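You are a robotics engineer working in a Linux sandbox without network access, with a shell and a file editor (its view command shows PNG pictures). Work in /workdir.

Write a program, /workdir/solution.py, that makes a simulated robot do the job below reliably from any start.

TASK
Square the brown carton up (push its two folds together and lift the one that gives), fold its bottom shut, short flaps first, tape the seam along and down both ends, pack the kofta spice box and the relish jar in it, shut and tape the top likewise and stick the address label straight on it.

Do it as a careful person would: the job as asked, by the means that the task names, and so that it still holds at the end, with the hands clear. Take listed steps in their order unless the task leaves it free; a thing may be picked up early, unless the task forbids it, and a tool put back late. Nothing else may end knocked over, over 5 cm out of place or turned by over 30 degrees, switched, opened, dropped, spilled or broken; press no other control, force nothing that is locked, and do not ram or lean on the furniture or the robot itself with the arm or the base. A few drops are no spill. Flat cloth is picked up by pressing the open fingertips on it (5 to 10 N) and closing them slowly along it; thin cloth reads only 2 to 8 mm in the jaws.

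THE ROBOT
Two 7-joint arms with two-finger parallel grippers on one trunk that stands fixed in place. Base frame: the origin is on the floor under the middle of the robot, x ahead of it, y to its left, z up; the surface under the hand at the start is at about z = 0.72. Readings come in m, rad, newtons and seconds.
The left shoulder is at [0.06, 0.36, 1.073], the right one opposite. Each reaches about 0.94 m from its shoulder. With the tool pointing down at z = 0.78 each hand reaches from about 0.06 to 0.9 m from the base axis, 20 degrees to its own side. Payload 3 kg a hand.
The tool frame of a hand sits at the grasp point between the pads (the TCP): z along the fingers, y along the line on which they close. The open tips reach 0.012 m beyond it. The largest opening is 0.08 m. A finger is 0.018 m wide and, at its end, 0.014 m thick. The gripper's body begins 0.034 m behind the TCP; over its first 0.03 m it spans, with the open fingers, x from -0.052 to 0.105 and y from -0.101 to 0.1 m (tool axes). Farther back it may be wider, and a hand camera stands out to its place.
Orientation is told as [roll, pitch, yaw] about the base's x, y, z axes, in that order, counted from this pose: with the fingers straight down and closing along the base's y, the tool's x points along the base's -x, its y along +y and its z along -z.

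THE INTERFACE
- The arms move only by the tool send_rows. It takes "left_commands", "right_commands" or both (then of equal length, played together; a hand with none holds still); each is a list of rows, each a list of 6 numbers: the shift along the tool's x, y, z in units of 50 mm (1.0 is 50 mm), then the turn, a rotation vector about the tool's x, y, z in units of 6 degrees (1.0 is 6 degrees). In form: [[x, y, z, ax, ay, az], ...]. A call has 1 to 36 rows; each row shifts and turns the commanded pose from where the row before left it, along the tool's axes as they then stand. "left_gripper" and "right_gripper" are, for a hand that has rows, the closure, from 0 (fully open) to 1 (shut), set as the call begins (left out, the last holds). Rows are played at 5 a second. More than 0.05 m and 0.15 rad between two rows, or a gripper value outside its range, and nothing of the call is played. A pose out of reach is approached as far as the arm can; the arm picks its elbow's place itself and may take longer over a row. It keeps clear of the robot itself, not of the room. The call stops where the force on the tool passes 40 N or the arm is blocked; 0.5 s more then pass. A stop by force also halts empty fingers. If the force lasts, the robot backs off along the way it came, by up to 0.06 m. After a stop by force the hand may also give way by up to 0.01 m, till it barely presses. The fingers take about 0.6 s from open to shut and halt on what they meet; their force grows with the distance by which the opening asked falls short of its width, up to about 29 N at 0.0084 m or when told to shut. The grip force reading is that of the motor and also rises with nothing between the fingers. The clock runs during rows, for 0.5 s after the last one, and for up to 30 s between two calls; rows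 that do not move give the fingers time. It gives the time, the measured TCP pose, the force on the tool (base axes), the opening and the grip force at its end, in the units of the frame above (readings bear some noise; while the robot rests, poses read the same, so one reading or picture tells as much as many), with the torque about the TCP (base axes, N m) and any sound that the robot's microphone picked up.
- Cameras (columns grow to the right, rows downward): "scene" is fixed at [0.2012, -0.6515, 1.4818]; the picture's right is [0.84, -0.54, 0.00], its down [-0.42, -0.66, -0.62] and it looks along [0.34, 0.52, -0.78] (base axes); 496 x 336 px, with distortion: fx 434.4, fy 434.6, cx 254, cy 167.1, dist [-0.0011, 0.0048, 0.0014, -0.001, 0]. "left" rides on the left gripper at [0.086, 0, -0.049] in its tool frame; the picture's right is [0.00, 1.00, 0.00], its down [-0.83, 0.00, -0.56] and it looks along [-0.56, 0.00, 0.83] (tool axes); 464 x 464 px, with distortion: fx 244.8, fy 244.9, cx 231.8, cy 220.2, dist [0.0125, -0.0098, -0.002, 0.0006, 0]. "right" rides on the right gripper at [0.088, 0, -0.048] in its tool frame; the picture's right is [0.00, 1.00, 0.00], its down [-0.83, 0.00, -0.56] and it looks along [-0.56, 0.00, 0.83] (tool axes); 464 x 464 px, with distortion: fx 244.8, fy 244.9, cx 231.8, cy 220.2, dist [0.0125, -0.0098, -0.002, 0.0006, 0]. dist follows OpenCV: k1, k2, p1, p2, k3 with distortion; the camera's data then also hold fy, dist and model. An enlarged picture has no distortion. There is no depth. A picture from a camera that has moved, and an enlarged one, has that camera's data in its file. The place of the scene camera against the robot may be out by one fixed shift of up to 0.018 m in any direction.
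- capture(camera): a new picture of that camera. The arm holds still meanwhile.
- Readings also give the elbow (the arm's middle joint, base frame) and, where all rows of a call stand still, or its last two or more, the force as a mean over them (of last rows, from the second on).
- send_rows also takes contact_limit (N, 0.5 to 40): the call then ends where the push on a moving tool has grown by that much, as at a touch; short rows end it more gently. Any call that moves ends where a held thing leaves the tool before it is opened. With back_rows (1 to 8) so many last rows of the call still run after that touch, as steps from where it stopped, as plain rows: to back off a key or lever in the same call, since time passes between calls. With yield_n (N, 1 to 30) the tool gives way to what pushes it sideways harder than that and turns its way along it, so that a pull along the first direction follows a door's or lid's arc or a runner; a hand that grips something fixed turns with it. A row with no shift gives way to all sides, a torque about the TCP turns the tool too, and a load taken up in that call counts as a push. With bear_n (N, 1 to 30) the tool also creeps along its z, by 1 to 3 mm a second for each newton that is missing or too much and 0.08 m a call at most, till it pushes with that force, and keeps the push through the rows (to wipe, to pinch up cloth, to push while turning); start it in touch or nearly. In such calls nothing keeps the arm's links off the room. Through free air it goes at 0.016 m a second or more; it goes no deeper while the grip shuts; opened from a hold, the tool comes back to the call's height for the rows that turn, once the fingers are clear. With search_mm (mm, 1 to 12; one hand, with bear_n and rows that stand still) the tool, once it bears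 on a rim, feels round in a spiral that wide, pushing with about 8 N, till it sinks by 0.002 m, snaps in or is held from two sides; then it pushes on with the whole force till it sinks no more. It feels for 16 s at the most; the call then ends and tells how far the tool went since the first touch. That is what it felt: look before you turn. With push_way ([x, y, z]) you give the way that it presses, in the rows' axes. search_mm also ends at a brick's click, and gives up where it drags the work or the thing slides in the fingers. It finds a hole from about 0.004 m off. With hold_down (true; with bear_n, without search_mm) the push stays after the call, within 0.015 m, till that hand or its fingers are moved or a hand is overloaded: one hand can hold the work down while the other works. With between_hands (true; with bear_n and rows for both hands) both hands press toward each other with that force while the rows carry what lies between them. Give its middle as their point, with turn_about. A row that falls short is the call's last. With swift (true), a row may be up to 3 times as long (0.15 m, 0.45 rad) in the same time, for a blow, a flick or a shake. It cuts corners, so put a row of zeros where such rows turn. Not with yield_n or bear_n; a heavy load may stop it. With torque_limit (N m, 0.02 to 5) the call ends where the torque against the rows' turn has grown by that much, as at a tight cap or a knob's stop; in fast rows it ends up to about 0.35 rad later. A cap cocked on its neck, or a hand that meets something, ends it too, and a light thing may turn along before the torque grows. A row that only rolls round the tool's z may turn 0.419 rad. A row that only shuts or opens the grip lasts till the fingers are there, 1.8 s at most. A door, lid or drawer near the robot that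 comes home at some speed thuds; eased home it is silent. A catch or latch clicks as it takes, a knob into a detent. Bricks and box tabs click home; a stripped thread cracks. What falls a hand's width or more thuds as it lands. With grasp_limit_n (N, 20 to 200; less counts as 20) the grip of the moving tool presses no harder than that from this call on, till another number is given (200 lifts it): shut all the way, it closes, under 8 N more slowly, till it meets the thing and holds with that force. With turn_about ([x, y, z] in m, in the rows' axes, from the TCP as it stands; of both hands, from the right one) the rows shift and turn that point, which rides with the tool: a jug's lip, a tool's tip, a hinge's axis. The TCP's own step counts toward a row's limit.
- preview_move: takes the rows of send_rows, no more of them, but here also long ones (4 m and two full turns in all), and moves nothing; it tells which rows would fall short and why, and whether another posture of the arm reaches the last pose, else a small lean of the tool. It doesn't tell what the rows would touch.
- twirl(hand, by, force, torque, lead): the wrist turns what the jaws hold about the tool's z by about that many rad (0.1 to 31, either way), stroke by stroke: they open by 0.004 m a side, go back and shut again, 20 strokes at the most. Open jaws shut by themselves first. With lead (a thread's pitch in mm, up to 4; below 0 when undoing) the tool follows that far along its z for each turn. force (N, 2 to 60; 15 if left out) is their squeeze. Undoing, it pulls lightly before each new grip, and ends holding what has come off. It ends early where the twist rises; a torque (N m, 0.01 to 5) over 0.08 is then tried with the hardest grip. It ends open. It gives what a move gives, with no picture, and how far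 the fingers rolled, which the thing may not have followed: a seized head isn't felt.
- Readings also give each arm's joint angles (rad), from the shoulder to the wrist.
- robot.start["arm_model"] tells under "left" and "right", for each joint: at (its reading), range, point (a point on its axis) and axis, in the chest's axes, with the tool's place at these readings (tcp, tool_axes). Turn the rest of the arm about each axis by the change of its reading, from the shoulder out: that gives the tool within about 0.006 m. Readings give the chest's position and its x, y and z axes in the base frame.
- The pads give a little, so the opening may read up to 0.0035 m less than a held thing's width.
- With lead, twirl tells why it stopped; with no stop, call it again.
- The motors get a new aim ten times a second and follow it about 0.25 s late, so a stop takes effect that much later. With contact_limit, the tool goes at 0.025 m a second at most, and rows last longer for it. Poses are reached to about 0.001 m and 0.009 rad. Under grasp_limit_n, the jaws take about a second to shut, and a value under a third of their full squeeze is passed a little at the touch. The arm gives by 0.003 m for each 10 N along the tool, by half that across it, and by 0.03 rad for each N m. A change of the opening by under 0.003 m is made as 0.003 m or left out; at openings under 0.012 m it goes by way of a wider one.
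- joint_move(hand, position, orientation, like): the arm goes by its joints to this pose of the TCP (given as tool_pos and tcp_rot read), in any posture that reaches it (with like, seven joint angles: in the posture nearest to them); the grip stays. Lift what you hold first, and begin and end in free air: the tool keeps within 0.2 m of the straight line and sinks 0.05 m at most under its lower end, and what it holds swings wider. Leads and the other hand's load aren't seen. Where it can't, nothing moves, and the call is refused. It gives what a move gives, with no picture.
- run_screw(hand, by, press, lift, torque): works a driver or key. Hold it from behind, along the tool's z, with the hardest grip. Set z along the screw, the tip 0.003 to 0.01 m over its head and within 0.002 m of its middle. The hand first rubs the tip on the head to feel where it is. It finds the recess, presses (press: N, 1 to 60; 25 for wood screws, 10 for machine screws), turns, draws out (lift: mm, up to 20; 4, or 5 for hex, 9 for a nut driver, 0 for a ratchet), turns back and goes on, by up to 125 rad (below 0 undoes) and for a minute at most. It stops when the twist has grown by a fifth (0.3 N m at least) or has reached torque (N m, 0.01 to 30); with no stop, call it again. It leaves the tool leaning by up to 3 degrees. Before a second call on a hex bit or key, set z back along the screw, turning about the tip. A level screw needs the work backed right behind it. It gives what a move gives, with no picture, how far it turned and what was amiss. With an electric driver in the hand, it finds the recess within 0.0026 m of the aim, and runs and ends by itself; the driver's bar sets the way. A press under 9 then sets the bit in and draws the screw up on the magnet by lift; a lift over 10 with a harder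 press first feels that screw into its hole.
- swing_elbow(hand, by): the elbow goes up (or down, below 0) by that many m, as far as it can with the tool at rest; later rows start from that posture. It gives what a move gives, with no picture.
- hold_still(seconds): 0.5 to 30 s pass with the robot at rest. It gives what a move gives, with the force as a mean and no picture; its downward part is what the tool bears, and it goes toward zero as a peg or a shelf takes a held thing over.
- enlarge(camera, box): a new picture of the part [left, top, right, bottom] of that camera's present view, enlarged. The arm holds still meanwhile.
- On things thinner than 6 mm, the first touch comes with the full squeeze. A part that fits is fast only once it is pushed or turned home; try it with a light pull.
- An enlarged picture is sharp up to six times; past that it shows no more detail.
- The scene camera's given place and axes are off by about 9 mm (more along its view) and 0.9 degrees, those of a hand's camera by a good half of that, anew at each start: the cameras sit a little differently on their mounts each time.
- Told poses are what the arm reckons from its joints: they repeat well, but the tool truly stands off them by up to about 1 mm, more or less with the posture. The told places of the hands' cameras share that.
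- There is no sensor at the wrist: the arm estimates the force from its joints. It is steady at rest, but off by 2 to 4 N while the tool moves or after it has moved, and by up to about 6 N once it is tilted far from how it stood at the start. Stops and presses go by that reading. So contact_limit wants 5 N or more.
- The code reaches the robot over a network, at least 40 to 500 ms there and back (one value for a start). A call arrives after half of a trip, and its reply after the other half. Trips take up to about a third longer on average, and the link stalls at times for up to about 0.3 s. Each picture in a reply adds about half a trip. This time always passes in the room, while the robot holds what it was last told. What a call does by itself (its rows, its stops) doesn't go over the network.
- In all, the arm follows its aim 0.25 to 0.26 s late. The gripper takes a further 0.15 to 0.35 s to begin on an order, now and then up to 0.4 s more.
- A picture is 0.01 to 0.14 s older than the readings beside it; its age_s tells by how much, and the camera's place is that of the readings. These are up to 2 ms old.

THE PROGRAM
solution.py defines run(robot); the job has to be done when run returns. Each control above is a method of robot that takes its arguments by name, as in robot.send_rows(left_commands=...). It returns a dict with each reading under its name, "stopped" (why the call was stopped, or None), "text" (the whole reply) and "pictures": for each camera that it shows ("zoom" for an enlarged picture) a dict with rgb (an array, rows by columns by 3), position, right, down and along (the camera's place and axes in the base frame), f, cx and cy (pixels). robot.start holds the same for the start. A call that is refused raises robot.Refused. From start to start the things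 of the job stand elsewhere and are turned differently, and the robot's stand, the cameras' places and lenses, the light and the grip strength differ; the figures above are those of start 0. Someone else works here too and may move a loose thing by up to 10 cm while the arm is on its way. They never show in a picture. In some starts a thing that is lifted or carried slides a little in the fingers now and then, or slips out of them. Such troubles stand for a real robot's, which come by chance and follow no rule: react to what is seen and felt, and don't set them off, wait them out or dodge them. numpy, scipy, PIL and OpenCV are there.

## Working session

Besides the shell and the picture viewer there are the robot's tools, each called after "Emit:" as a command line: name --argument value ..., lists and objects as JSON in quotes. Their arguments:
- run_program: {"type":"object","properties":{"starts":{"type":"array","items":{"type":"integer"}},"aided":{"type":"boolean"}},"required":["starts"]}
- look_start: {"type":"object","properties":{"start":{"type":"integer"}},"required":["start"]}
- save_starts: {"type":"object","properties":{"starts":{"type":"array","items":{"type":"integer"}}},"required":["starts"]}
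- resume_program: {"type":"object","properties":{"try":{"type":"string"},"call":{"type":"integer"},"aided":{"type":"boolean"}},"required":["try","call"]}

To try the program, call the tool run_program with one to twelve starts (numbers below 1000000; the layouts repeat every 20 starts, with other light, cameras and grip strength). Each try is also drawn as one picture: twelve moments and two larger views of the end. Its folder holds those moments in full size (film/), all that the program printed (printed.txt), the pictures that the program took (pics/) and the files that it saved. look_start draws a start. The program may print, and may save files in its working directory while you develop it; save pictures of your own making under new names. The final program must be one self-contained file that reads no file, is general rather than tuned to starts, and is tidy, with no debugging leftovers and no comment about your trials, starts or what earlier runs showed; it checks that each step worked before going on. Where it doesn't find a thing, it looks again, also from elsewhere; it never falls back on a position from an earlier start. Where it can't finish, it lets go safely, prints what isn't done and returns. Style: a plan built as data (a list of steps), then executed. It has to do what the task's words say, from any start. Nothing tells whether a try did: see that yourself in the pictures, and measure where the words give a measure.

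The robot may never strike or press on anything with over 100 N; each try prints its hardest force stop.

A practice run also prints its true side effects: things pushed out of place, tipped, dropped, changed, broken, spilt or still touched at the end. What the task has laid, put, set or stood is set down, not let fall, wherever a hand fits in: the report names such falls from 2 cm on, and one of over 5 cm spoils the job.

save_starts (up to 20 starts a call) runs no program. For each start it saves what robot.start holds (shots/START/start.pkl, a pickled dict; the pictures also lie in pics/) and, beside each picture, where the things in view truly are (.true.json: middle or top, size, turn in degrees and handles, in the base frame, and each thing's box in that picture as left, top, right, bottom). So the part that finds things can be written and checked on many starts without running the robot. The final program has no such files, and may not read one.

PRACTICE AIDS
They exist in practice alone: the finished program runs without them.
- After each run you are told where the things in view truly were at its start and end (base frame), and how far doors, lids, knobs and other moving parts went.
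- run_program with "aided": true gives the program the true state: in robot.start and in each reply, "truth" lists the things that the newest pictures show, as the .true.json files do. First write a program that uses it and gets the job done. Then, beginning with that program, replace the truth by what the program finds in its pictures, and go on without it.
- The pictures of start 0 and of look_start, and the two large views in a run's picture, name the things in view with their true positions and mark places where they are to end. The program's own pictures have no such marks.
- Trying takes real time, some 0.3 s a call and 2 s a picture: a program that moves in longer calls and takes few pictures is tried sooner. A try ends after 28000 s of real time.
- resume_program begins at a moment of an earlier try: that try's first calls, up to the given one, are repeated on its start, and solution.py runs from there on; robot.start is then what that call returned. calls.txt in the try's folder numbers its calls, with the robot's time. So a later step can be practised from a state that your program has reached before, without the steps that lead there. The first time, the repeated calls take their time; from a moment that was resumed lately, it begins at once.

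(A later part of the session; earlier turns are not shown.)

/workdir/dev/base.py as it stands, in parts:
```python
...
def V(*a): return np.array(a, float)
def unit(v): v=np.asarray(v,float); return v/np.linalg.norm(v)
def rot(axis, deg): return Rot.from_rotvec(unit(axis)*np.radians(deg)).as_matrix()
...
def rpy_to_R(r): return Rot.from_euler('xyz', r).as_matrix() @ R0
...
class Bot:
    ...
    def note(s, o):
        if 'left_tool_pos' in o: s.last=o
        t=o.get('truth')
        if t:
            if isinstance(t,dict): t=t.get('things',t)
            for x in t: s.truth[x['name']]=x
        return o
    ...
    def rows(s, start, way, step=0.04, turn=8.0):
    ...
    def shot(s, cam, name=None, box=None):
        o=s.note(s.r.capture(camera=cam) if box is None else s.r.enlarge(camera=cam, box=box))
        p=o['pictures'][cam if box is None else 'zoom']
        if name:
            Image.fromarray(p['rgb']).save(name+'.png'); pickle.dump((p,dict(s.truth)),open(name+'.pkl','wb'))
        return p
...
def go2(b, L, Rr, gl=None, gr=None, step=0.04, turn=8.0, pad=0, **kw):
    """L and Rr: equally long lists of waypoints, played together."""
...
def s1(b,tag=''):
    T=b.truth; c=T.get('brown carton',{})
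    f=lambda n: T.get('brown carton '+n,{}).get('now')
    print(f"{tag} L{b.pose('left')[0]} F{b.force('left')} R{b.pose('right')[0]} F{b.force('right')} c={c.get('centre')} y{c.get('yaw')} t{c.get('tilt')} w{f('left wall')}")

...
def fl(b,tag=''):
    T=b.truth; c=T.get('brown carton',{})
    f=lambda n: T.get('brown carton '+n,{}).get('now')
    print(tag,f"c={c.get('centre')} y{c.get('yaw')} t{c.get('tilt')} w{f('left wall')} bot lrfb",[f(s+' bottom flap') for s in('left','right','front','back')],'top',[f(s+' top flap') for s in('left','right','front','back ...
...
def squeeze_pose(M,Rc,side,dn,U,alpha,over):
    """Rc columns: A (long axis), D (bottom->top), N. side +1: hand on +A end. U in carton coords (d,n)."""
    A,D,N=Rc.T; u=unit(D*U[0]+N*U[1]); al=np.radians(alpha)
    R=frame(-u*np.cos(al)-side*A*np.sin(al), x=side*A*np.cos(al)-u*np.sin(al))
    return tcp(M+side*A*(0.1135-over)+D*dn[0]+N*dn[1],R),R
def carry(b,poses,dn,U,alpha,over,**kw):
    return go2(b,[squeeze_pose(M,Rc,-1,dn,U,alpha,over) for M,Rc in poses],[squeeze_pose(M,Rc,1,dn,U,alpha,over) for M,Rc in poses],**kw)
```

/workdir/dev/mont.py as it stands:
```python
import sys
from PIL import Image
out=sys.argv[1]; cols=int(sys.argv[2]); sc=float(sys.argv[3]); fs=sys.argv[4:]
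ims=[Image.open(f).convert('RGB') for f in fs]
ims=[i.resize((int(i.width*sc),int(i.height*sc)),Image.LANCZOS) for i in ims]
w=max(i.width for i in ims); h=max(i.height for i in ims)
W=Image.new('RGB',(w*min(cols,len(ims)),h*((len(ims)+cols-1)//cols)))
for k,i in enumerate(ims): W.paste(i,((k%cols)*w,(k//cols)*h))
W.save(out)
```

View /workdir/runs/018_start1/film.png

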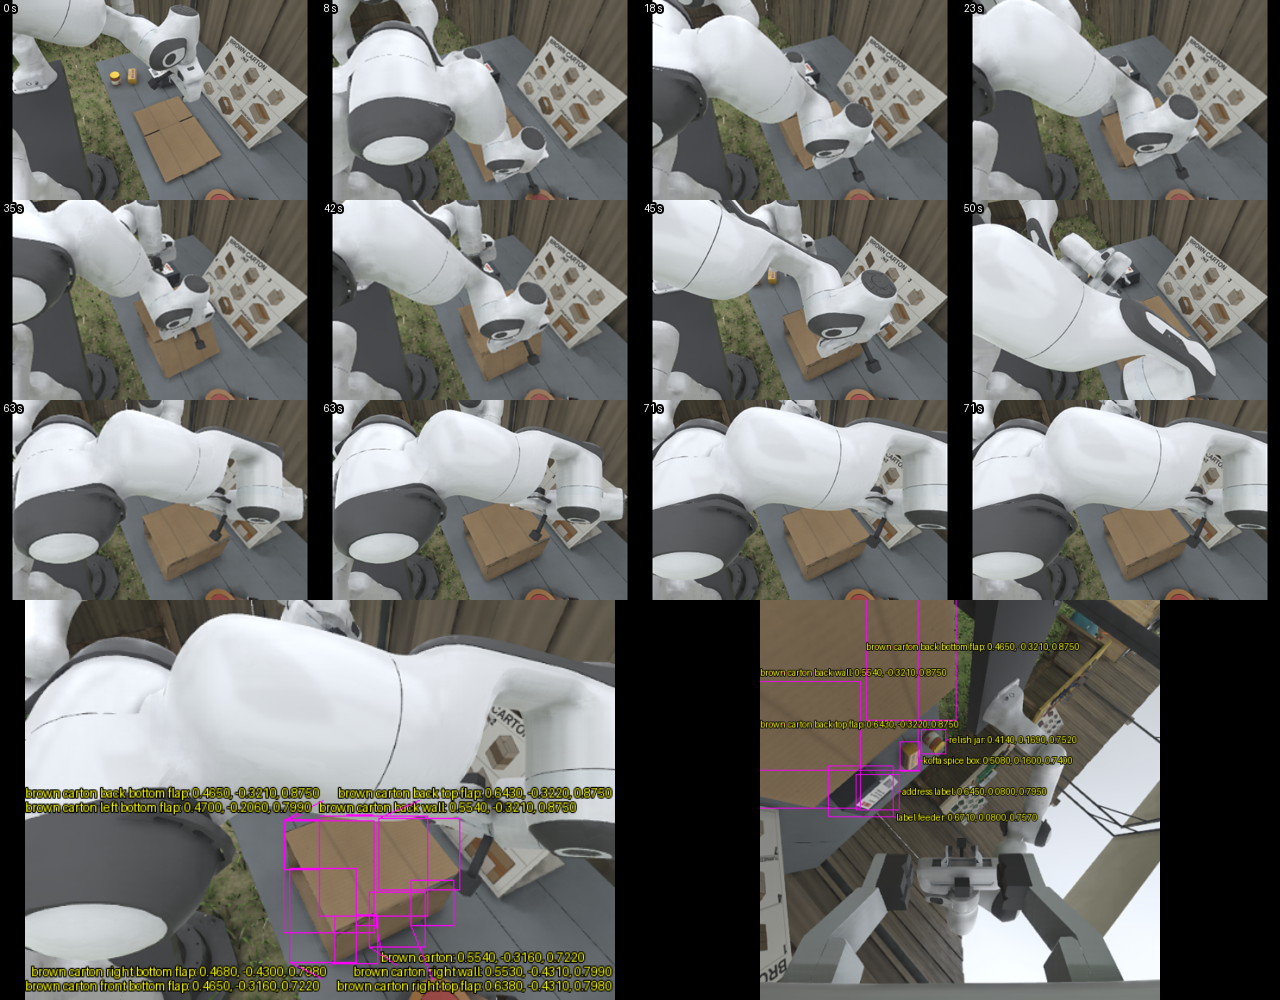

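```bash
cd /workdir; python - <<'E'
import pickle,json
s=pickle.load(open('shots/1/start.pkl','rb'))
print(s.keys())
m=s['arm_model']
print(json.dumps(m,default=lambda o:o.tolist())[:3500])
print(s['text'][:1500])
E
```

```text
dict_keys(['stopped', 'text', 'time', 'left_tool_pos', 'left_tcp_rot', 'left_wrist_force', 'left_torque', 'left_width', 'left_finger_force', 'left_joint angles', 'left_elbow', 'right_tool_pos', 'right_tcp_rot', 'right_wrist_force', 'right_torque', 'right_width', 'right_finger_force', 'right_joint angles', 'right_elbow', 'chest position', 'chest axes', 'pictures', 'arm_model'])
{"left": {"at": [0.32899, -0.04852, 0.09721, 2.3342, 0.00628, 0.85573, 0.4208], "range": [[-2.86234, 2.86234], [-1.72788, 1.72788], [-2.86234, 2.86234], [0.10472, 3.03687], [-2.86234, 2.86234], [-0.57596, 3.12414], [-3.64774, 2.07694]], "point": [[0.06, 0.36, 0.0], [0.06, 0.36, 0.0], [0.0455, 0.365, 0.3156], [0.1205, 0.3309, 0.3196], [0.4341, 0.1895, 0.1302], [0.4341, 0.1895, 0.1302], [0.5144, 0.1534, 0.0232]], "axis": [[0.0, 0.0, -1.0], [0.323, 0.9464, 0.0], [0.046, -0.0157, -0.9988], [0.4133, 0.9106, 0.0047], [-0.6888, 0.3093, 0.6556], [0.4096, 0.9123, 0.0], [-0.0001, 0.0001, 1.0]], "slides": [false, false, false, false, false, false, false], "tcp": [0.5145, 0.1534, -0.0768], "tool_axes": [[-1.0, 0.0012, -0.0001], [0.0012, 1.0, -0.0001], [0.0001, -0.0001, -1.0]]}, "right": {"at": [0.15533, 0.02356, 0.08255, 2.26264, -0.00262, 0.85521, 0.23998], "range": [[-2.86234, 2.86234], [-1.72788, 1.72788], [-2.86234, 2.86234], [0.10472, 3.03687], [-2.86234, 2.86234], [-0.57596, 3.12414], [-3.64774, 2.07694]], "point": [[0.06, -0.36, 0.0], [0.06, -0.36, 0.0], [0.0674, -0.3588, 0.3159], [0.1475, -0.3394, 0.314], [0.4817, -0.258, 0.1244], [0.4817, -0.258, 0.1244], [0.5672, -0.2371, 0.0174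]], "axis": [[0.0, 0.0, 1.0], [-0.1547, 0.988, 0.0], [0.0233, 0.0036, 0.9997], [-0.2357, 0.9718, 0.0019], [0.7333, 0.1791, -0.6559], [-0.2374, 0.9714, 0.0], [0.0001, 0.0, -1.0]], "slides": [false, false, false, false, false, false, false], "tcp": [0.5672, -0.2371, -0.0826], "tool_axes": [[-1.0, 0.0003, -0.0001], [0.0003, 1.0, 0.0], [0.0001, 0.0, -1.0]]}}
time: 0.0
left_tool_pos: [0.5144, 0.153, 0.9963]
left_tcp_rot: [0.0, 0.0, -0.002]
left_wrist_force: [0.0, 0.0, 0.0]
left_torque: [0.0, 0.0, 0.0]
left_width: 0.08
left_finger_force: 0.2
left_joint angles: [0.328, -0.049, 0.098, 2.334, 0.007, 0.855, 0.421]
left_elbow: [0.121, 0.331, 1.393]
right_tool_pos: [0.567, -0.2373, 0.9905]
right_tcp_rot: [0.0, 0.0, 0.0]
right_wrist_force: [0.0, 0.0, 0.0]
right_torque: [0.0, 0.0, 0.0]
right_width: 0.08
right_finger_force: 0.1
right_joint angles: [0.155, 0.024, 0.082, 2.262, -0.003, 0.855, 0.239]
right_elbow: [0.147, -0.339, 1.3872]
chest position: [0.0, 0.0001, 1.0731]
chest axes: [[1.0, -0.0004, 0.0], [0.0004, 1.0, 0.0], [0.0, 0.0, 1.0]]
```

```bash
cd /workdir/dev; cat > kin.py <<'E'
from base import *
import pickle
_s=pickle.load(open('/workdir/shots/1/start.pkl','rb'))
class Arm:
    def __init__(s,h,start=_s):
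        m=start['arm_model'][h]; s.at=V(*m['at']); s.lo,s.hi=np.array(m['range']).T
        s.P=np.array(m['point']); s.A=np.array([unit(a) for a in m['axis']]); s.t=V(*m['tcp']); s.R=np.array(m['tool_axes'])
        s.C=V(*start['chest position']); s.q0=V(*start[h+'_joint angles'])
        s.R=s.R.T if np.abs(s.R.T-rpy_to_R(start[h+'_tcp_rot'])).sum()<np.abs(s.R-rpy_to_R(start[h+'_tcp_rot'])).sum() else s.R
    def fk(s,q):
        R=np.eye(3); t=s.C.copy(); pts=[]; ax=[]
        Rs=Rot.from_rotvec(s.A*(q-s.at)[:,None]).as_matrix()
        for i in range(7):
            pts.append(R@s.P[i]+t); ax.append(R@s.A[i])
            t=t+R@(s.P[i]-Rs[i]@s.P[i]); R=R@Rs[i]
        return R@s.t+t,R@s.R,np.array(pts),np.array(ax)
    def ik(s,q,p,R,n=30,null=0.05):
        q=q.copy()
        for it in range(n):
            pc,Rc,pts,ax=s.fk(q)
            e=np.r_[p-pc,0.3*Rot.from_matrix(R@Rc.T).as_rotvec()]
            J=np.vstack([np.cross(ax,pc-pts).T,0.3*ax.T])
            m=np.minimum(q-s.lo,s.hi-q); w=np.clip(m/0.3,0.02,1)
            Jw=J*w; dq=w*(Jw.T@np.linalg.solve(Jw@Jw.T+1e-4*np.eye(6),e))
            if it<n-6:
                g=1/np.maximum(q-s.lo,0.05)**2-1/np.maximum(s.hi-q,0.05)**2
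                v=np.linalg.svd(J)[2][-1]; dq+=v*np.clip(null*(v@g),-0.02,0.02)
            dq*=min(1,0.2/max(np.abs(dq).max(),1e-9))
            q=np.clip(q+dq,s.lo,s.hi)
        pc,Rc,pts,ax=s.fk(q)
        return q,np.linalg.norm(p-pc),np.degrees(np.linalg.norm(Rot.from_matrix(R@Rc.T).as_rotvec()))
    def follow(s,q,way,step=0.04,turn=8,show=False,n=10):
        p,R=s.fk(q)[:2]; worst=(9,None); err=0
        for k,(p1,R1) in enumerate(way):
            rv=Rot.from_matrix(R.T@R1).as_rotvec(); m=max(1,int(np.ceil(max(np.linalg.norm(p1-p)/step,np.degrees(np.linalg.norm(rv))/turn))))
            for i in range(1,m+1):
                q,e1,e2=s.ik(q,p+(p1-p)*i/m,R@Rot.from_rotvec(rv*i/m).as_matrix(),n)
                mg=np.minimum(q-s.lo,s.hi-q); err=max(err,e1+e2*0.002)
                if mg.min()<worst[0]: worst=(round(mg.min(),2),int(mg.argmin())+1,k)
            p,R=p1,R1
            if show: pts=s.fk(q)[2]; print(k,q.round(2),'err',round(e1,4),round(e2,1),'elbow',pts[3].round(2),'wrist',pts[4].round(2))
        return q,worst,round(err,4)
if __name__=='__main__':
    L,Rr=Arm('left'),Arm('right')
    print(L.fk(V(-0.583, 1.08, 1.372, 1.625, -0.024, 1.218, -0.62))[:3]); print(Rr.fk(V(-0.372, 0.49, 0.105, 1.552, 0.552, 1.946, -1.534))[:3])
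    c=V(0.554,-0.316,0.7985); a=-Y; Rc=np.column_stack([a,np.cross(Z,a),Z]); dn=(-0.012,0.04); U=(-1,1); al=43
    for arm,sd in ((L,-1),(Rr,1)):
        print(arm.follow(arm.q0,[squeeze_pose(c+Z*z,Rc,sd,dn,U,al,-0.02) for z in (0.12,0.1,0.05,0)]+[squeeze_pose(V(0.55,-0.2,0.89),rot(a,-t)@Rc,sd,dn,U,al,0) for t in (0,30,60,90)],show=True))
E
python kin.py
python - <<'E'
s=open('/workdir/dev/base.py').read()
s=s.replace("""        if 'left_tool_pos' in o: s.last=o
""","""        if 'left_tool_pos' in o: s.last=o
        for l in o.get('text','').split('\\n'):
            if any(w in l for w in ('short','sound','heard','left the tool','slip')) and not l.startswith('truth'): print('  NOTE',l[:300])
""")
open('/workdir/dev/base.py','w').write(s)
E
cat > e12.py <<'E'
def run(robot):
    b=Bot(robot)
    c=V(0.554,-0.316,0.7985); a=-Y; Rc=np.column_stack([a,np.cross(Z,a),Z])
    dn=(-0.012,0.04); U=(-1,1); al=43
    carry(b,[(c+Z*0.12,Rc)],dn,U,al,-0.03,gl=0.5,gr=0.5,pad=1); s1(b,'above')
    print(b.last['left_joint angles'],b.last['right_joint angles'])
    o=robot.preview_move(left_commands=b.rows(b.cmd['left'],[squeeze_pose(c,Rc,-1,dn,U,al,-0.015)],0.02)); print(o['text'],o.keys())
    o=carry(b,[(c,Rc)],dn,U,al,-0.015,step=0.02,pad=1); s1(b,'beside'); print(o['text'][:1200])
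E
cat base.py e12.py > ../solution.py
```

```text
(array([ 0.5925, -0.0105,  1.0596]), array([[-0.4829,  0.7078, -0.5156],
       [ 0.7331,  0.0048, -0.6801],
       [-0.4789, -0.7064, -0.5212]]), array([[0.06  , 0.3601, 1.0731],
       [0.06  , 0.3601, 1.0731],
       [0.2926, 0.5136, 1.222 ],
       [0.3435, 0.4503, 1.2077],
       [0.6283, 0.1827, 1.1693],
       [0.6283, 0.1827, 1.1693],
       [0.644 , 0.0576, 1.1117]]))
(array([ 0.5924, -0.3884,  1.046 ]), array([[-0.482 , -0.7074, -0.517 ],
       [-0.7307, -0.001 ,  0.6827],
       [-0.4835,  0.7068, -0.5164]]), array([[ 0.06  , -0.3599,  1.0731],
       [ 0.06  , -0.3599,  1.0731],
       [ 0.1986, -0.4139,  1.3519],
       [ 0.2691, -0.4322,  1.3133],
       [ 0.6356, -0.5322,  1.2135],
       [ 0.6356, -0.5322,  1.2135],
       [ 0.6441, -0.4566,  1.0976]]))
0 [ 0.12  0.66  0.72  1.74 -2.72  0.14  1.3 ] err 0.0 0.0 elbow [0.29 0.28 1.28] wrist [ 0.5  -0.01  1.12]
1 [ 0.07  0.73  0.78  1.75 -2.72  0.19  1.23] err 0.0 0.0 elbow [0.31 0.29 1.27] wrist [ 0.51 -0.    1.09]
2 [-0.03  0.92  0.89  1.77 -2.74  0.3   1.07] err 0.0 0.0 elbow [0.34 0.31 1.22] wrist [0.51 0.   1.03]
3 [-0.12  1.15  0.99  1.76 -2.78  0.4   0.88] err 0.0 0.0 elbow [0.37 0.33 1.16] wrist [0.51 0.01 0.97]
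4 [-0.52  0.99  1.2   2.06 -2.65  0.34  0.72] err 0.0 0.0 elbow [0.34 0.43 1.22] wrist [0.5  0.12 1.05]
5 [ 0.27  0.68  0.22  1.65 -2.1  -0.52  1.02] err 0.0 0.0 elbow [0.31 0.27 1.27] wrist [0.6  0.1  1.07]
6 [-0.04  0.99  0.76  1.4  -2.86 -0.58  1.89] err 0.0261 13.2 elbow [0.36 0.32 1.2 ] wrist [0.64 0.08 1.06]
7 [-0.16  1.19  0.9   1.41 -2.83 -0.58  2.08] err 0.0572 28.2 elbow [0.38 0.35 1.14] wrist [0.64 0.1  0.99]
(array([-0.1617,  1.188 ,  0.9012,  1.4134, -2.8269, -0.576 ,  2.0769]), (np.float64(0.0), 6, 6), np.float64(0.1136))
0 [ 0.06  0.06 -0.55  2.46  1.36  1.08 -3.38] err 0.0 0.0 elbow [ 0.15 -0.4   1.38] wrist [ 0.41 -0.54  1.12]
1 [ 0.02  0.11 -0.51  2.45  1.4   1.09 -3.43] err 0.0 0.0 elbow [ 0.17 -0.4   1.38] wrist [ 0.41 -0.54  1.11]
2 [-0.11  0.25 -0.38  2.43  1.49  1.1  -3.55] err 0.0 0.0 elbow [ 0.21 -0.41  1.36] wrist [ 0.42 -0.55  1.06]
3 [-0.4   0.37 -0.08  2.38  1.51  1.03 -3.65] err 0.0007 0.3 elbow [ 0.23 -0.44  1.34] wrist [ 0.43 -0.55  1.02]
4 [-0.05  0.01 -0.09  2.59  1.7   0.85 -3.48] err 0.0 0.0 elbow [ 0.15 -0.37  1.39] wrist [ 0.41 -0.41  1.1 ]
5 [-0.04  0.1  -0.09  2.4   1.12  0.9  -2.66] err 0.0 0.0 elbow [ 0.17 -0.37  1.38] wrist [ 0.47 -0.41  1.12]
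6 [-0.07  0.33 -0.1   2.08  0.77  1.26 -2.08] err 0.0 0.0 elbow [ 0.24 -0.38  1.35] wrist [ 0.55 -0.44  1.12]
7 [-0.14  0.63 -0.05  1.69  0.64  1.69 -1.66] err 0.0 0.0 elbow [ 0.31 -0.4   1.28] wrist [ 0.64 -0.46  1.08]
(array([-0.1353,  0.6335, -0.0512,  1.6906,  0.6439,  1.6886, -1.6649]), (np.float64(0.0), 7, 3), np.float64(0.0012))
```

Emit:
resume_program --try "runs/017_start1" --call 23

```text
start 1: the program ran to its end; ended at 49 s after 3 calls; force stops 0; side effects: none; picture: runs/019_start1/film.png
truly, at the start (base frame, m): brown carton middle [0.55, -0.175, 0.722], turned -90.0 degrees; kofta spice box middle [0.508, 0.16, 0.74], turned 68.0 degrees; brown carton inside top [0.505, -0.175, 0.798], turned -90.0 degrees; relish jar middle [0.414, 0.169, 0.752], turned 52.0 degrees; address label middle [0.645, 0.08, 0.795], turned -90.0 degrees; brown carton back wall middle [0.55, -0.325, 0.731], turned to 178.0 degrees (shut 90.0, open 0.0); brown carton left wall middle [0.55, -0.14, 0.728], turned to 2.0 degrees (shut 90.0, open 0.0); brown carton back top flap middle [0.639, -0.325, 0.731], turned to 0.0 degrees (shut 90.0, open 0.0); brown carton front top flap middle [0.639, -0.175, 0.722], turned to 0.0 degrees (shut 90.0, open 0.0); brown carton left top flap middle [0.635, -0.14, 0.728], turned to 0.0 degrees (shut 90.0, open 0.0); brown carton back bottom flap middle [0.461, -0.325, 0.731], turned to 0.0 degrees (shut 90.0, open 0.0); brown carton front bottom flap middle [0.461, -0.175, 0.722], turned to 0.0 degrees (shut 90.0, open 0.0); label feeder middle [0.671, 0.08, 0.757], turned -90.0 degrees; brown carton left bottom flap middle [0.465, -0.14, 0.728], turned to 0.0 degrees (shut 90.0, open 0.0); brown carton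 right bottom flap middle [0.465, -0.36, 0.724], turned to -0.0 degrees (shut 90.0, open 0.0); leaflet middle [0.899, -0.25, 0.853], turned -90.0 degrees
truly, at the end (base frame, m): address label middle [0.645, 0.08, 0.795], turned -90.0 degrees; brown carton right wall middle [0.553, -0.431, 0.799], turned to 88.0 degrees (shut 90.0, open 0.0); brown carton left wall middle [0.554, -0.207, 0.799], turned to 88.0 degrees (shut 90.0, open 0.0); brown carton right bottom flap middle [0.468, -0.43, 0.798], turned to -0.0 degrees (shut 90.0, open 0.0); brown carton back wall middle [0.554, -0.321, 0.875], turned to 92.0 degrees (shut 90.0, open 0.0); brown carton left bottom flap middle [0.47, -0.206, 0.799], turned to 0.0 degrees (shut 90.0, open 0.0); brown carton right top flap middle [0.638, -0.431, 0.798], turned to -0.0 degrees (shut 90.0, open 0.0); brown carton back bottom flap middle [0.465, -0.321, 0.875], turned to 0.0 degrees (shut 90.0, open 0.0); brown carton left top flap middle [0.639, -0.207, 0.799], turned to 0.0 degrees (shut 90.0, open 0.0); brown carton back top flap middle [0.643, -0.322, 0.875], turned to 0.0 degrees (shut 90.0, open 0.0); red tape gun middle [0.514, -0.606, 0.749], turned 10.0 degrees; brown carton front bottom flap middle [0.465, -0.316, 0.722], turned to 0.1 degrees (shut 90.0, open 0.0); label feeder middle [0.671, 0.08, 0.757], turned -90.0 degrees; leaflet middle [0.899, -0.25, 0.853], turned -90.0 degrees
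truly, parts that move: brown carton back wall turns from 90 (shut) to 0 (open) degrees: 178 at the start, 92 to 178 on the way, 92 at the end; brown carton left wall turns from 90 (shut) to 0 (open) degrees: 2 at the start, 2 to 88 on the way, 88 at the end; brown carton back top flap turns from 90 (shut) to 0 (open) degrees: 0 at the start, 0 to 0 on the way, 0 at the end; brown carton front top flap turns from 90 (shut) to 0 (open) degrees: 0 at the start, 0 to 0.2 on the way, 0.2 at the end; brown carton left top flap turns from 90 (shut) to 0 (open) degrees: 0 at the start, 0 to 0 on the way, 0 at the end; brown carton back bottom flap turns from 90 (shut) to 0 (open) degrees: 0 at the start, 0 to 0 on the way, 0 at the end; brown carton front bottom flap turns from 90 (shut) to 0 (open) degrees: 0 at the start, 0 to 0.1 on the way, 0.1 at the end; brown carton left bottom flap turns from 90 (shut) to 0 (open) degrees: 0 at the start, 0 to 0 on the way, 0 at the end
above L[ 0.5406 -0.158   0.9603] F[-0.8 -1.1 -0.3] R[ 0.5406 -0.4745  0.9599] F[0.4 1.2 1.2] c=None yNone tNone wNone
[0.744, 0.56, 0.01, 2.103, -0.269, -0.555, -0.838] [-0.468, 0.065, -0.04, 2.443, 1.333, 1.065, -3.382]
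left hand would fall short: row 2, 3, 4, 5, 6, 7 (row 2: joint 6 at its end (1 is at the shoulder); short by 0.013 m and 0.0 rad; another posture of the arm reaches the last pose) dict_keys(['stopped', 'text', 'left hand would fall short', 'pictures'])
  NOTE left hand out of reach, approached as far as the arm can: row 2 (row 2: joint 6 at its end (1 is at the shoulder); short by 0.013 m and 0.0 rad)
beside L[ 0.5408 -0.1605  0.9394] F[ 0.  -1.1  0.2] R[ 0.5407 -0.4698  0.9264] F[-1.   0.2  3.2] c=None yNone tNone wNone
time: 49.2
left_tool_pos: [0.5408, -0.1605, 0.9394]
left_tcp_rot: [0.937, -0.499, -2.154]
left_wrist_force: [0.0, -1.1, 0.2]
left_torque: [-0.03, 0.15, 0.03]
left_width: 0.0399
left_finger_force: 0.0
left_joint angles: [0.478, 0.644, 0.375, 2.093, 0.0, -0.571, -1.237]
left_elbow: [0.2691, 0.2179, 1.2792]
left hand out of reach, approached as far as the arm can: row 2 (row 2: joint 6 at its end (1 is at the shoulder); short by 0.013 m and 0.0 rad)
right_tool_pos: [0.5407, -0.4698, 0.9264]
right_tcp_rot: [-0.944, -0.499, 2.157]
right_wrist_force: [-1.0, 0.2, 3.2]
right_torque: [-0.42, 0.18, -0.13]
right_width: 0.0399
right_finger_force: 0.1
right_joint angles: [-0.463, 0.143, -0.033, 2.438, 1.384, 1.044, -3.464]
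right_elbow: [0.1718, -0.4191, 1.3739]
left joints allow a turn about the tool's z of: [2.793, -3.491]
right joints allow a turn about the tool's z of: [5.411, -0.175]
chest position: [-0.0001, 0.0003, 1.0731]
chest axes: [[1.0, 0.0, 0.0001], [0.0, 1.0, -0.0001], [-0.0001, 0.0001, 1.0]]
stops so far: 2, the hardest at 52 N
```

```bash
cd /workdir/dev; cat > lay.py <<'E'
from kin import *
import json,glob
LAY=[]
for k in range(20):
    T={}
    for f in glob.glob(f'/workdir/shots/{k}/pics/*.true.json'):
        for x in json.load(open(f))['things']: T[x['name']]=x
    g=T['brown carton']; c=V(*g['centre']); c[2]=0.72; a=rot(Z,g['yaw'])@X
    LAY.append((c,a,T))
if __name__=='__main__':
    for k,(c,a,T) in enumerate(LAY):
        d=np.cross(Z,a); s=f"{k:2d} c={c[:2]} yaw={T['brown carton']['yaw']:.0f}"
        for n in ('relish jar','kofta spice box','label feeder','red tape gun','leaflet'):
            if n in T: p=V(*T[n]['centre'])-c; s+=f" | {n[:5]} {p@a*1000:.0f},{p@d*1000:.0f} {(T[n]['yaw']-T['brown carton']['yaw']+180)%360-180:.0f}"
        print(s)
E
python lay.py
cat > k1.py <<'E'
from lay import *
L,Rr=Arm('left'),Arm('right')
for name,Ua,al in (('L',0,42),('L',25,42),('L',50,42)):
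    out=[]
    for k,(c,a,T) in enumerate(LAY):
        Rc=np.column_stack([a,np.cross(Z,a),Z]); M=c+a*0.075; U=(np.sin(np.radians(Ua)),np.cos(np.radians(Ua)))
        q,w,e=L.follow(L.q0,[squeeze_pose(M+Z*z,Rc,-1,(0,0),U,al,0) for z in (0.2,0.09)],n=8)
        out.append(f"{q[5]+0.576:.2f}/{q[3]:.1f}/{q[2]:.1f}"+('!' if e>0.003 else ''))
    print(name,Ua,al,' '.join(out))
E
python k1.py
```

```text
 0 c=[ 0.537 -0.161] yaw=-117 | relis -161,-154 -88 | kofta -307,-182 -53
 1 c=[ 0.55  -0.175] yaw=-90 | relis -344,-136 142 | kofta -335,-42 158 | label -255,121 0 | leafl 75,349 0
 2 c=[ 0.513 -0.157] yaw=-107 | relis -183,-110 74 | kofta -299,-193 -30 | label -274,43 -5 | leafl -57,327 16
 3 c=[ 0.559 -0.137] yaw=-120 | relis -152,-197 -67 | kofta -90,-315 34 | label -262,-80 30 | red t 410,127 130
 4 c=[ 0.493 -0.256] yaw=-70 | relis -210,87 57 | kofta -325,125 98 | label -189,266 5 | red t 337,-96 83
 5 c=[ 0.518 -0.052] yaw=-110 | relis -201,-53 161 | kofta -299,-108 -36 | label -230,112 15 | leafl -109,360 21
 6 c=[ 0.6   -0.125] yaw=-90 | relis -152,-104 -175 | kofta -317,-125 93 | label -255,121 0
 7 c=[ 0.489 -0.215] yaw=-86 | relis -200,-75 -148 | kofta -300,-63 146 | label -181,137 -6
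 8 c=[ 0.51  -0.131] yaw=-108 | relis -412,-113 36 | kofta -245,-207 41 | label -244,-17 25 | red t 354,98 116 | leafl -93,296 20
 9 c=[ 0.569 -0.215] yaw=-96 | relis -381,2 26 | kofta -214,9 -3 | label -279,151 17
10 c=[ 0.6   -0.225] yaw=-90 | relis -296,-3 176 | kofta -262,-84 32 | label -255,121 0
11 c=[ 0.405 -0.066] yaw=-103 | relis -211,-8 -168 | kofta -344,-164 -144 | leafl 88,386 9
12 c=[ 0.551 -0.242] yaw=-95 | relis -160,176 73 | kofta -289,-53 76 | label -293,187 27
13 c=[ 0.494 -0.071] yaw=-65 | relis -224,-29 -48 | kofta -325,120 -98 | label -158,203 -4 | red t 418,-142 78 | leafl 273,260 -23
14 c=[ 0.612 -0.225] yaw=-87 | relis -158,-154 -131 | kofta -359,-99 7 | leafl 205,247 -2
15 c=[ 0.576 -0.168] yaw=-93 | relis -138,-113 81 | kofta -227,18 68 | label -203,198 -1 | red t 510,107 121 | leafl 84,390 6
16 c=[ 0.588 -0.107] yaw=-78 | relis -217,52 15 | kofta -387,84 9 | label -188,288 -6 | red t 398,33 112
17 c=[ 0.514 -0.128] yaw=-87 | relis -179,-112 29 | kofta -322,103 23 | label -188,116 -1 | red t 370,-42 97 | leafl 71,283 -1
18 c=[ 0.717 -0.161] yaw=-90 | relis -158,-196 11 | kofta -275,-231 -143 | label -286,-34 20
19 c=[ 0.569 -0.23 ] yaw=-103 | relis -187,-179 -46 | kofta -344,-185 75 | label -340,23 20
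L 0 42 1.30/1.7/0.4 0.81/1.9/0.6 1.11/1.9/0.4 1.40/1.6/0.4 0.29/2.0/0.5 1.28/2.0/0.3 0.94/1.8/0.5 0.56/1.9/0.8 1.15/1.9/0.4 0.93/1.7/0.5 0.86/1.6/0.6 1.15/2.3/0.2 0.87/1.7/0.6 0.84/2.2/0.2 0.82/1.6/0.6 0.92/1.8/0.5 0.70/1.9/0.6 0.85/2.0/0.5 1.15/1.2/0.5 1.07/1.6/0.5
L 25 42 1.79/1.3/0.3 1.33/1.7/0.4 1.56/1.6/0.3 1.91/1.2/0.3 0.82/1.8/0.6 1.67/1.8/0.2 1.43/1.6/0.3 1.15/1.8/0.4 1.58/1.7/0.3 1.46/1.4/0.4 1.40/1.3/0.4 1.45/2.2/0.2 1.40/1.4/0.4 1.13/2.2/0.2 1.36/1.3/0.4 1.42/1.6/0.4 1.24/1.8/0.3 1.29/1.9/0.3 1.80/0.6/0.3 1.61/1.2/0.4
L 50 42 2.43/0.5/0.4 1.76/1.4/0.3 2.02/1.3/0.3 2.45/0.5/0.8! 1.29/1.7/0.4 2.09/1.4/0.3 1.88/1.3/0.3 1.58/1.6/0.3 2.03/1.3/0.3 1.94/1.0/0.3 1.88/0.9/0.3 1.82/2.0/0.2 1.87/1.1/0.3 1.51/2.2/0.2 1.84/0.9/0.3 1.88/1.2/0.3 1.66/1.6/0.3 1.69/1.7/0.3 2.10/0.4/0.9! 2.22/0.4/0.6!
```

```bash
cd /workdir/dev; cat >> base.py <<'E'
def lean(deg): return (np.sin(np.radians(deg)),np.cos(np.radians(deg)))
def turn_poses(P,a,roll,alpha,over,ul=20,al=42):
    """P: middle of the pivot axis. Left hand is a fixed pivot, the right hand leans away by roll degrees."""
    Rc=np.column_stack([a,np.cross(Z,a),Z])
    return squeeze_pose(P,Rc,-1,(0,0),lean(ul),al,over),squeeze_pose(P,Rc,1,(0,0),lean(roll),alpha,over)
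def turn_go(b,states,**kw):
    ps=[turn_poses(*s) for s in states]
    return go2(b,[p[0] for p in ps],[p[1] for p in ps],**kw)
E
cat > e11.py <<'E'
def run(robot):
    b=Bot(robot); b.shot('scene'); b.shot('right')
    a=-Y; P=V(0.554-0.012,-0.316,0.7985+0.04); al=48; u0=-30
    turn_go(b,[(P+Z*0.12,a,u0,al,-0.03)],gl=1.0,gr=0.5,pad=1); s1(b,'above')
    turn_go(b,[(P,a,u0,al,-0.015)],step=0.02,pad=1); s1(b,'beside')
    turn_go(b,[(P,a,u0,al,0.005)],step=0.004,pad=2); s1(b,'squeezed')
    P1=V(0.55+0.04,-0.22,0.847+0.012); Pm=V(0.57,-0.22,0.92)
    turn_go(b,[(P+Z*0.06,a,u0,al,0.005),(Pm,a,u0,al,0.005)],step=0.02,pad=2); s1(b,'lifted')
    for t0 in (0,45):
        turn_go(b,[(Pm,a,u0+t,al,0.005) for t in np.linspace(t0,t0+45,10)[1:]],pad=2); s1(b,f'turn {t0+45}')
    b.shot('scene','a1')
    turn_go(b,[(P1+Z*0.01,a,u0+90,al,0.005)],step=0.01,pad=2); s1(b,'near')
    turn_go(b,[(P1,a,u0+90,al,0.005)],step=0.003,pad=2); s1(b,'down')
    turn_go(b,[(P1,a,u0+90,al,-0.02)],step=0.005,pad=2); s1(b,'free')
    print(b.last['left_joint angles'],b.last['right_joint angles'])
    turn_go(b,[(P1+Z*0.15,a,10,30,-0.05)],pad=2); b.shot('scene','a2'); fl(b,'stands')
E
cat base.py e11.py > ../solution.py
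```

```text
(no output)
```

Emit:
resume_program --try "runs/017_start1" --call 23 --aided true

```text
start 1: the program ran to its end; ended at 72 s after 14 calls; force stops 1, the hardest at 42 N; side effects: none; picture: runs/020_start1/film.png
truly, at the start (base frame, m): brown carton middle [0.55, -0.175, 0.722], turned -90.0 degrees; kofta spice box middle [0.508, 0.16, 0.74], turned 68.0 degrees; brown carton inside top [0.505, -0.175, 0.798], turned -90.0 degrees; relish jar middle [0.414, 0.169, 0.752], turned 52.0 degrees; address label middle [0.645, 0.08, 0.795], turned -90.0 degrees; brown carton back wall middle [0.55, -0.325, 0.731], turned to 178.0 degrees (shut 90.0, open 0.0); brown carton left wall middle [0.55, -0.14, 0.728], turned to 2.0 degrees (shut 90.0, open 0.0); brown carton back top flap middle [0.639, -0.325, 0.731], turned to 0.0 degrees (shut 90.0, open 0.0); brown carton front top flap middle [0.639, -0.175, 0.722], turned to 0.0 degrees (shut 90.0, open 0.0); brown carton left top flap middle [0.635, -0.14, 0.728], turned to 0.0 degrees (shut 90.0, open 0.0); brown carton back bottom flap middle [0.461, -0.325, 0.731], turned to 0.0 degrees (shut 90.0, open 0.0); brown carton front bottom flap middle [0.461, -0.175, 0.722], turned to 0.0 degrees (shut 90.0, open 0.0); label feeder middle [0.671, 0.08, 0.757], turned -90.0 degrees; brown carton left bottom flap middle [0.465, -0.14, 0.728], turned to 0.0 degrees (shut 90.0, open 0.0); brown carton right bottom flap middle [0.465, -0.36, 0.724], turned to -0.0 degrees (shut 90.0, open 0.0); leaflet middle [0.899, -0.25, 0.853], turned -90.0 degrees
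truly, at the end (base frame, m): brown carton middle [0.495, -0.133, 0.722], turned -86.0 degrees; kofta spice box middle [0.508, 0.16, 0.74], turned 68.0 degrees; brown carton inside top [0.451, -0.136, 0.798], turned -86.0 degrees; relish jar middle [0.414, 0.169, 0.752], turned 52.0 degrees; address label middle [0.645, 0.08, 0.795], turned -90.0 degrees; brown carton left top flap middle [0.575, -0.056, 0.788], turned to 0.0 degrees (shut 90.0, open 0.0); brown carton back top flap middle [0.589, -0.208, 0.847], turned to 6.6 degrees (shut 90.0, open 0.0); brown carton left wall middle [0.49, -0.062, 0.788], turned to 57.1 degrees (shut 90.0, open 0.0); brown carton back wall middle [0.501, -0.214, 0.851], turned to 122.9 degrees (shut 90.0, open 0.0); brown carton right top flap middle [0.59, -0.28, 0.785], turned to -1.6 degrees (shut 90.0, open 0.0); brown carton right wall middle [0.506, -0.285, 0.786], turned to 57.1 degrees (shut 90.0, open 0.0); brown carton left bottom flap middle [0.406, -0.068, 0.788], turned to 0.0 degrees (shut 90.0, open 0.0); label feeder middle [0.671, 0.08, 0.757], turned -90.0 degrees; brown carton back bottom flap middle [0.412, -0.22, 0.851], turned to 0.1 degrees (shut 90.0, open 0.0); brown carton front top flap middle [0.584, -0.127, 0.723], turned to 1.2 degrees (shut 90.0, open 0.0); brown carton right bottom flap middle [0.421, -0.29, 0.785], turned to -0.0 degrees (shut 90.0, open 0.0)
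truly, parts that move: brown carton back wall turns from 90 (shut) to 0 (open) degrees: 178 at the start, 90.8 to 178 on the way, 122.9 at the end; brown carton left wall turns from 90 (shut) to 0 (open) degrees: 2 at the start, 2 to 89.2 on the way, 57.1 at the end; brown carton back top flap turns from 90 (shut) to 0 (open) degrees: 0 at the start, 0 to 13.2 on the way, 6.6 at the end; brown carton front top flap turns from 90 (shut) to 0 (open) degrees: 0 at the start, 0 to 2.6 on the way, 1.2 at the end; brown carton left top flap turns from 90 (shut) to 0 (open) degrees: 0 at the start, 0 to 0 on the way, 0 at the end; brown carton back bottom flap turns from 90 (shut) to 0 (open) degrees: 0 at the start, 0 to 0.1 on the way, 0.1 at the end; brown carton front bottom flap turns from 90 (shut) to 0 (open) degrees: 0 at the start, 0 to 0.8 on the way, 0.8 at the end; brown carton left bottom flap turns from 90 (shut) to 0 (open) degrees: 0 at the start, 0 to 0 on the way, 0 at the end
above L[ 0.5436 -0.158   0.961 ] F[-1.2  0.  -1.2] R[ 0.5417 -0.4747  0.9593] F[-0.3  1.1  2.2] c=[0.554, -0.316, 0.722] y-90.0 t0 w88.0
beside L[ 0.5431 -0.1731  0.8409] F[-1.3  0.8 -0.3] R[ 0.5411 -0.4592  0.8393] F[-0.4  0.6  3.2] c=[0.554, -0.316, 0.722] y-90.0 t0 w88.0
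squeezed L[ 0.546  -0.1884  0.8401] F[-2.7 10.8 -0.7] R[ 0.5411 -0.445   0.8398] F[  0.5 -11.5   0.5] c=[0.555, -0.315, 0.722] y-90.0 t0 w89.2
lifted L[ 0.5726 -0.0949  0.9221] F[-1.3  4.1 -1.4] R[ 0.5687 -0.3455  0.9207] F[-1.5 -6.3  2.5] c=[0.568, -0.186, 0.773] y-97.0 t6 w74.2
turn 45 L[ 0.5716 -0.0971  0.9223] F[-2.   0.2 -1.2] R[ 0.5697 -0.3428  0.9207] F[0.8 0.4 2.6] c=[0.525, -0.184, 0.722] y-100.0 t0 w74.2
turn 90 L[ 0.5717 -0.097   0.9223] F[-1.2 -0.2 -0.3] R[ 0.5702 -0.3433  0.9208] F[-0.5  0.4  5.2] c=[0.525, -0.184, 0.722] y-100.0 t0 w74.2
  stopped2 stopped in row 7 (right hand): the force on the tool passed its limit at 42 N (the readings are from after the
near L[ 0.5878 -0.0959  0.8804] F[-0.9 -0.4 -1.2] R[ 0.589  -0.3464  0.8905] F[-1.6 -2.2 10.2] c=[0.525, -0.184, 0.722] y-100.0 t0 w65.4
down L[ 0.5904 -0.0981  0.8629] F[-0.8 -0.6 -0.5] R[ 0.5907 -0.3427  0.8593] F[-0.4 -0.6  6.8] c=[0.525, -0.184, 0.722] y-100.0 t0 w48.0
free L[ 0.591  -0.0734  0.8625] F[-0.9 -0.3 -0.6] R[ 0.5902 -0.3677  0.8593] F[-0.7  0.5  4.5] c=[0.525, -0.184, 0.722] y-100.0 t0 w57.1
[-0.077, 0.843, 0.735, 1.765, 0.445, 0.66, -1.347] [-0.319, 0.867, 0.068, 1.491, 0.599, 1.855, -1.492]
stands c=[0.525, -0.184, 0.722] y-100.0 t0 w57.1 bot lrfb [0.0, -0.0, 0.8, 0.1] top [0.0, -1.6, 1.2, 6.6] FL [-1.9  0.3 -1.4] FR [-0.6 -0.6  3.1]
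```

```bash
cd /workdir/dev; cat > e11.py <<'E'
def run(robot):
    b=Bot(robot); b.shot('scene'); b.shot('right')
    a=-Y; P=V(0.554-0.012,-0.316,0.7985+0.04); al=48; u0=-30
    turn_go(b,[(P+Z*0.12,a,u0,al,-0.03)],gl=1.0,gr=0.5,pad=1); s1(b,'above')
    turn_go(b,[(P,a,u0,al,-0.015)],step=0.02,pad=1); s1(b,'beside')
    turn_go(b,[(P,a,u0,al,0.005)],step=0.004,pad=2); s1(b,'squeezed')
    b.shot('left','l0'); b.shot('right','r0')
    for z in (0.005,0.01,0.02,0.04,0.06):
        turn_go(b,[(P+Z*z,a,u0,al,0.005)],step=0.005,pad=2); s1(b,f'lift {z}')
    b.note(robot.hold_still(seconds=4)); s1(b,'held')
    for y in (0.02,0.04):
        turn_go(b,[(P+Z*0.06+Y*y,a,u0,al,0.005)],step=0.005,pad=2); s1(b,f'side {y}')
    turn_go(b,[(P+Z*0.06+Y*0.1,a,u0,al,0.005)],step=0.02,pad=2); s1(b,f'side fast')
    b.shot('left','l1'); b.shot('right','r1')
E
cat base.py e11.py > ../solution.py
```

```text
(no output)
```

Emit:
resume_program --try "runs/017_start1" --call 23 --aided true

```text
start 1: the program ran to its end; ended at 73 s after 18 calls; force stops 0; side effects: kit carton right is still touched; kit carton back is still touched; kit carton left is still touched; picture: runs/021_start1/film.png
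truly, at the start (base frame, m): brown carton middle [0.55, -0.175, 0.722], turned -90.0 degrees; kofta spice box middle [0.508, 0.16, 0.74], turned 68.0 degrees; brown carton inside top [0.505, -0.175, 0.798], turned -90.0 degrees; relish jar middle [0.414, 0.169, 0.752], turned 52.0 degrees; address label middle [0.645, 0.08, 0.795], turned -90.0 degrees; brown carton back wall middle [0.55, -0.325, 0.731], turned to 178.0 degrees (shut 90.0, open 0.0); brown carton left wall middle [0.55, -0.14, 0.728], turned to 2.0 degrees (shut 90.0, open 0.0); brown carton back top flap middle [0.639, -0.325, 0.731], turned to 0.0 degrees (shut 90.0, open 0.0); brown carton front top flap middle [0.639, -0.175, 0.722], turned to 0.0 degrees (shut 90.0, open 0.0); brown carton left top flap middle [0.635, -0.14, 0.728], turned to 0.0 degrees (shut 90.0, open 0.0); brown carton back bottom flap middle [0.461, -0.325, 0.731], turned to 0.0 degrees (shut 90.0, open 0.0); brown carton front bottom flap middle [0.461, -0.175, 0.722], turned to 0.0 degrees (shut 90.0, open 0.0); label feeder middle [0.671, 0.08, 0.757], turned -90.0 degrees; brown carton left bottom flap middle [0.465, -0.14, 0.728], turned to 0.0 degrees (shut 90.0, open 0.0); brown carton right bottom flap middle [0.465, -0.36, 0.724], turned to -0.0 degrees (shut 90.0, open 0.0); leaflet middle [0.899, -0.25, 0.853], turned -90.0 degrees
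truly, at the end (base frame, m): brown carton middle [0.522, -0.176, 0.756], turned -93.0 degrees; brown carton right wall middle [0.531, -0.309, 0.832], turned to 71.2 degrees (shut 90.0, open 0.0); brown carton left wall middle [0.544, -0.086, 0.824], turned to 71.2 degrees (shut 90.0, open 0.0); brown carton left bottom flap middle [0.462, -0.081, 0.843], turned to 0.0 degrees (shut 90.0, open 0.0); brown carton right bottom flap middle [0.449, -0.304, 0.851], turned to -0.0 degrees (shut 90.0, open 0.0); brown carton right top flap middle [0.614, -0.315, 0.813], turned to -0.0 degrees (shut 90.0, open 0.0); brown carton back wall middle [0.553, -0.22, 0.9], turned to 108.8 degrees (shut 90.0, open 0.0); brown carton left top flap middle [0.627, -0.092, 0.804], turned to 0.0 degrees (shut 90.0, open 0.0); brown carton back bottom flap middle [0.467, -0.214, 0.92], turned to 0.0 degrees (shut 90.0, open 0.0); brown carton back top flap middle [0.639, -0.226, 0.88], turned to 0.0 degrees (shut 90.0, open 0.0); brown carton front bottom flap middle [0.436, -0.17, 0.776], turned to 0.1 degrees (shut 90.0, open 0.0); label feeder middle [0.671, 0.08, 0.757], turned -90.0 degrees; red tape gun middle [0.514, -0.606, 0.749], turned 10.0 degrees; leaflet middle [0.899, -0.25, 0.853], turned -90.0 degrees
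truly, parts that move: brown carton back wall turns from 90 (shut) to 0 (open) degrees: 178 at the start, 90.2 to 178 on the way, 108.8 at the end; brown carton left wall turns from 90 (shut) to 0 (open) degrees: 2 at the start, 2 to 89.8 on the way, 71.2 at the end; brown carton back top flap turns from 90 (shut) to 0 (open) degrees: 0 at the start, 0 to 0 on the way, 0 at the end; brown carton front top flap turns from 90 (shut) to 0 (open) degrees: 0 at the start, 0 to 0.3 on the way, 0.3 at the end; brown carton left top flap turns from 90 (shut) to 0 (open) degrees: 0 at the start, 0 to 0 on the way, 0 at the end; brown carton back bottom flap turns from 90 (shut) to 0 (open) degrees: 0 at the start, 0 to 0 on the way, 0 at the end; brown carton front bottom flap turns from 90 (shut) to 0 (open) degrees: 0 at the start, 0 to 0.1 on the way, 0.1 at the end; brown carton left bottom flap turns from 90 (shut) to 0 (open) degrees: 0 at the start, 0 to 0 on the way, 0 at the end
above L[ 0.5436 -0.158   0.961 ] F[-1.2  0.  -1.2] R[ 0.5417 -0.4747  0.9593] F[-0.3  1.1  2.2] c=[0.554, -0.316, 0.722] y-90.0 t0 w88.0
beside L[ 0.543  -0.1723  0.841 ] F[-1.3  0.5  0.2] R[ 0.5417 -0.4593  0.8396] F[-0.7  0.3  3.4] c=[0.554, -0.316, 0.722] y-90.0 t0 w88.0
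squeezed L[ 0.5457 -0.1881  0.84  ] F[-2.6 11.   0. ] R[ 0.5411 -0.4447  0.8402] F[  0.1 -11.6   1.4] c=[0.554, -0.316, 0.722] y-90.0 t0 w89.8
lift 0.005 L[ 0.5462 -0.1883  0.8449] F[-1.1 10.5 -0.9] R[ 0.5412 -0.445   0.845 ] F[-0.4 -9.7  0.2] c=[0.554, -0.316, 0.722] y-90.0 t0 w89.8
lift 0.01 L[ 0.5459 -0.1887  0.8499] F[-1.6 10.  -2.1] R[ 0.5415 -0.4449  0.8498] F[ -0.2 -10.   -0.9] c=[0.554, -0.316, 0.722] y-90.0 t0 w89.7
lift 0.02 L[ 0.5453 -0.1887  0.8598] F[-1.4 10.6 -2.1] R[ 0.5409 -0.4451  0.8603] F[  0.6 -10.1   0.2] c=[0.554, -0.316, 0.722] y-90.0 t0 w89.7
lift 0.04 L[ 0.5448 -0.1905  0.88  ] F[-1.5  4.5 -2.1] R[ 0.5411 -0.4425  0.8797] F[-0.3 -5.  -0.3] c=[0.548, -0.285, 0.732] y-93.0 t4 w74.9
lift 0.06 L[ 0.5448 -0.1911  0.9001] F[-2.2  3.4 -1.3] R[ 0.5408 -0.4409  0.8995] F[ 0.  -4.7  0. ] c=[0.523, -0.28, 0.755] y-94.0 t13 w72.5
held L[ 0.5447 -0.1911  0.9   ] F[-2.1  3.3 -1.3] R[ 0.5408 -0.4409  0.8995] F[ 0.  -4.6  0. ] c=[0.522, -0.279, 0.755] y-94.0 t13 w72.4
side 0.02 L[ 0.5441 -0.1719  0.8999] F[-2.2  1.4 -0.7] R[ 0.5412 -0.4214  0.8991] F[-0.5 -4.2  1.4] c=[0.522, -0.258, 0.756] y-93.0 t14 w71.4
side 0.04 L[ 0.5442 -0.1515  0.8999] F[-1.8  2.4 -0.8] R[ 0.5412 -0.4006  0.8992] F[-0.4 -3.8  1.2] c=[0.523, -0.237, 0.755] y-93.0 t13 w71.4
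side fast L[ 0.544  -0.0916  0.9008] F[-1.4  3.  -1.2] R[ 0.5412 -0.3409  0.8989] F[-0.7 -4.6  1.8] c=[0.523, -0.176, 0.756] y-93.0 t13 w71.2
```

```bash
cd /workdir; python dev/mont.py m0.png 4 0.9 runs/021_start1/l0.png runs/021_start1/r0.png runs/021_start1/l1.png runs/021_start1/r1.png; ls runs/021_start1/pics; cat runs/021_start1/calls.txt | tail -20
```

```text
032_scene.json
032_scene.png
033_scene.json
033_scene.png
034_right.json
034_right.png
039_left.json
039_left.png
040_right.json
040_right.png
053_left.json
053_left.png
054_right.json
054_right.png
22 45.0 s send_rows
23 45.1 s capture
24 45.5 s capture
25 45.8 s capture
26 48.2 s send_rows
27 50.5 s send_rows
28 52.6 s send_rows
29 52.8 s capture
30 53.5 s capture
31 55.2 s send_rows
32 56.5 s send_rows
33 58.0 s send_rows
34 59.9 s send_rows
35 61.9 s send_rows
36 66.6 s hold_still
37 68.5 s send_rows
38 70.4 s send_rows
39 72.1 s send_rows
40 72.3 s capture
41 72.8 s capture
```

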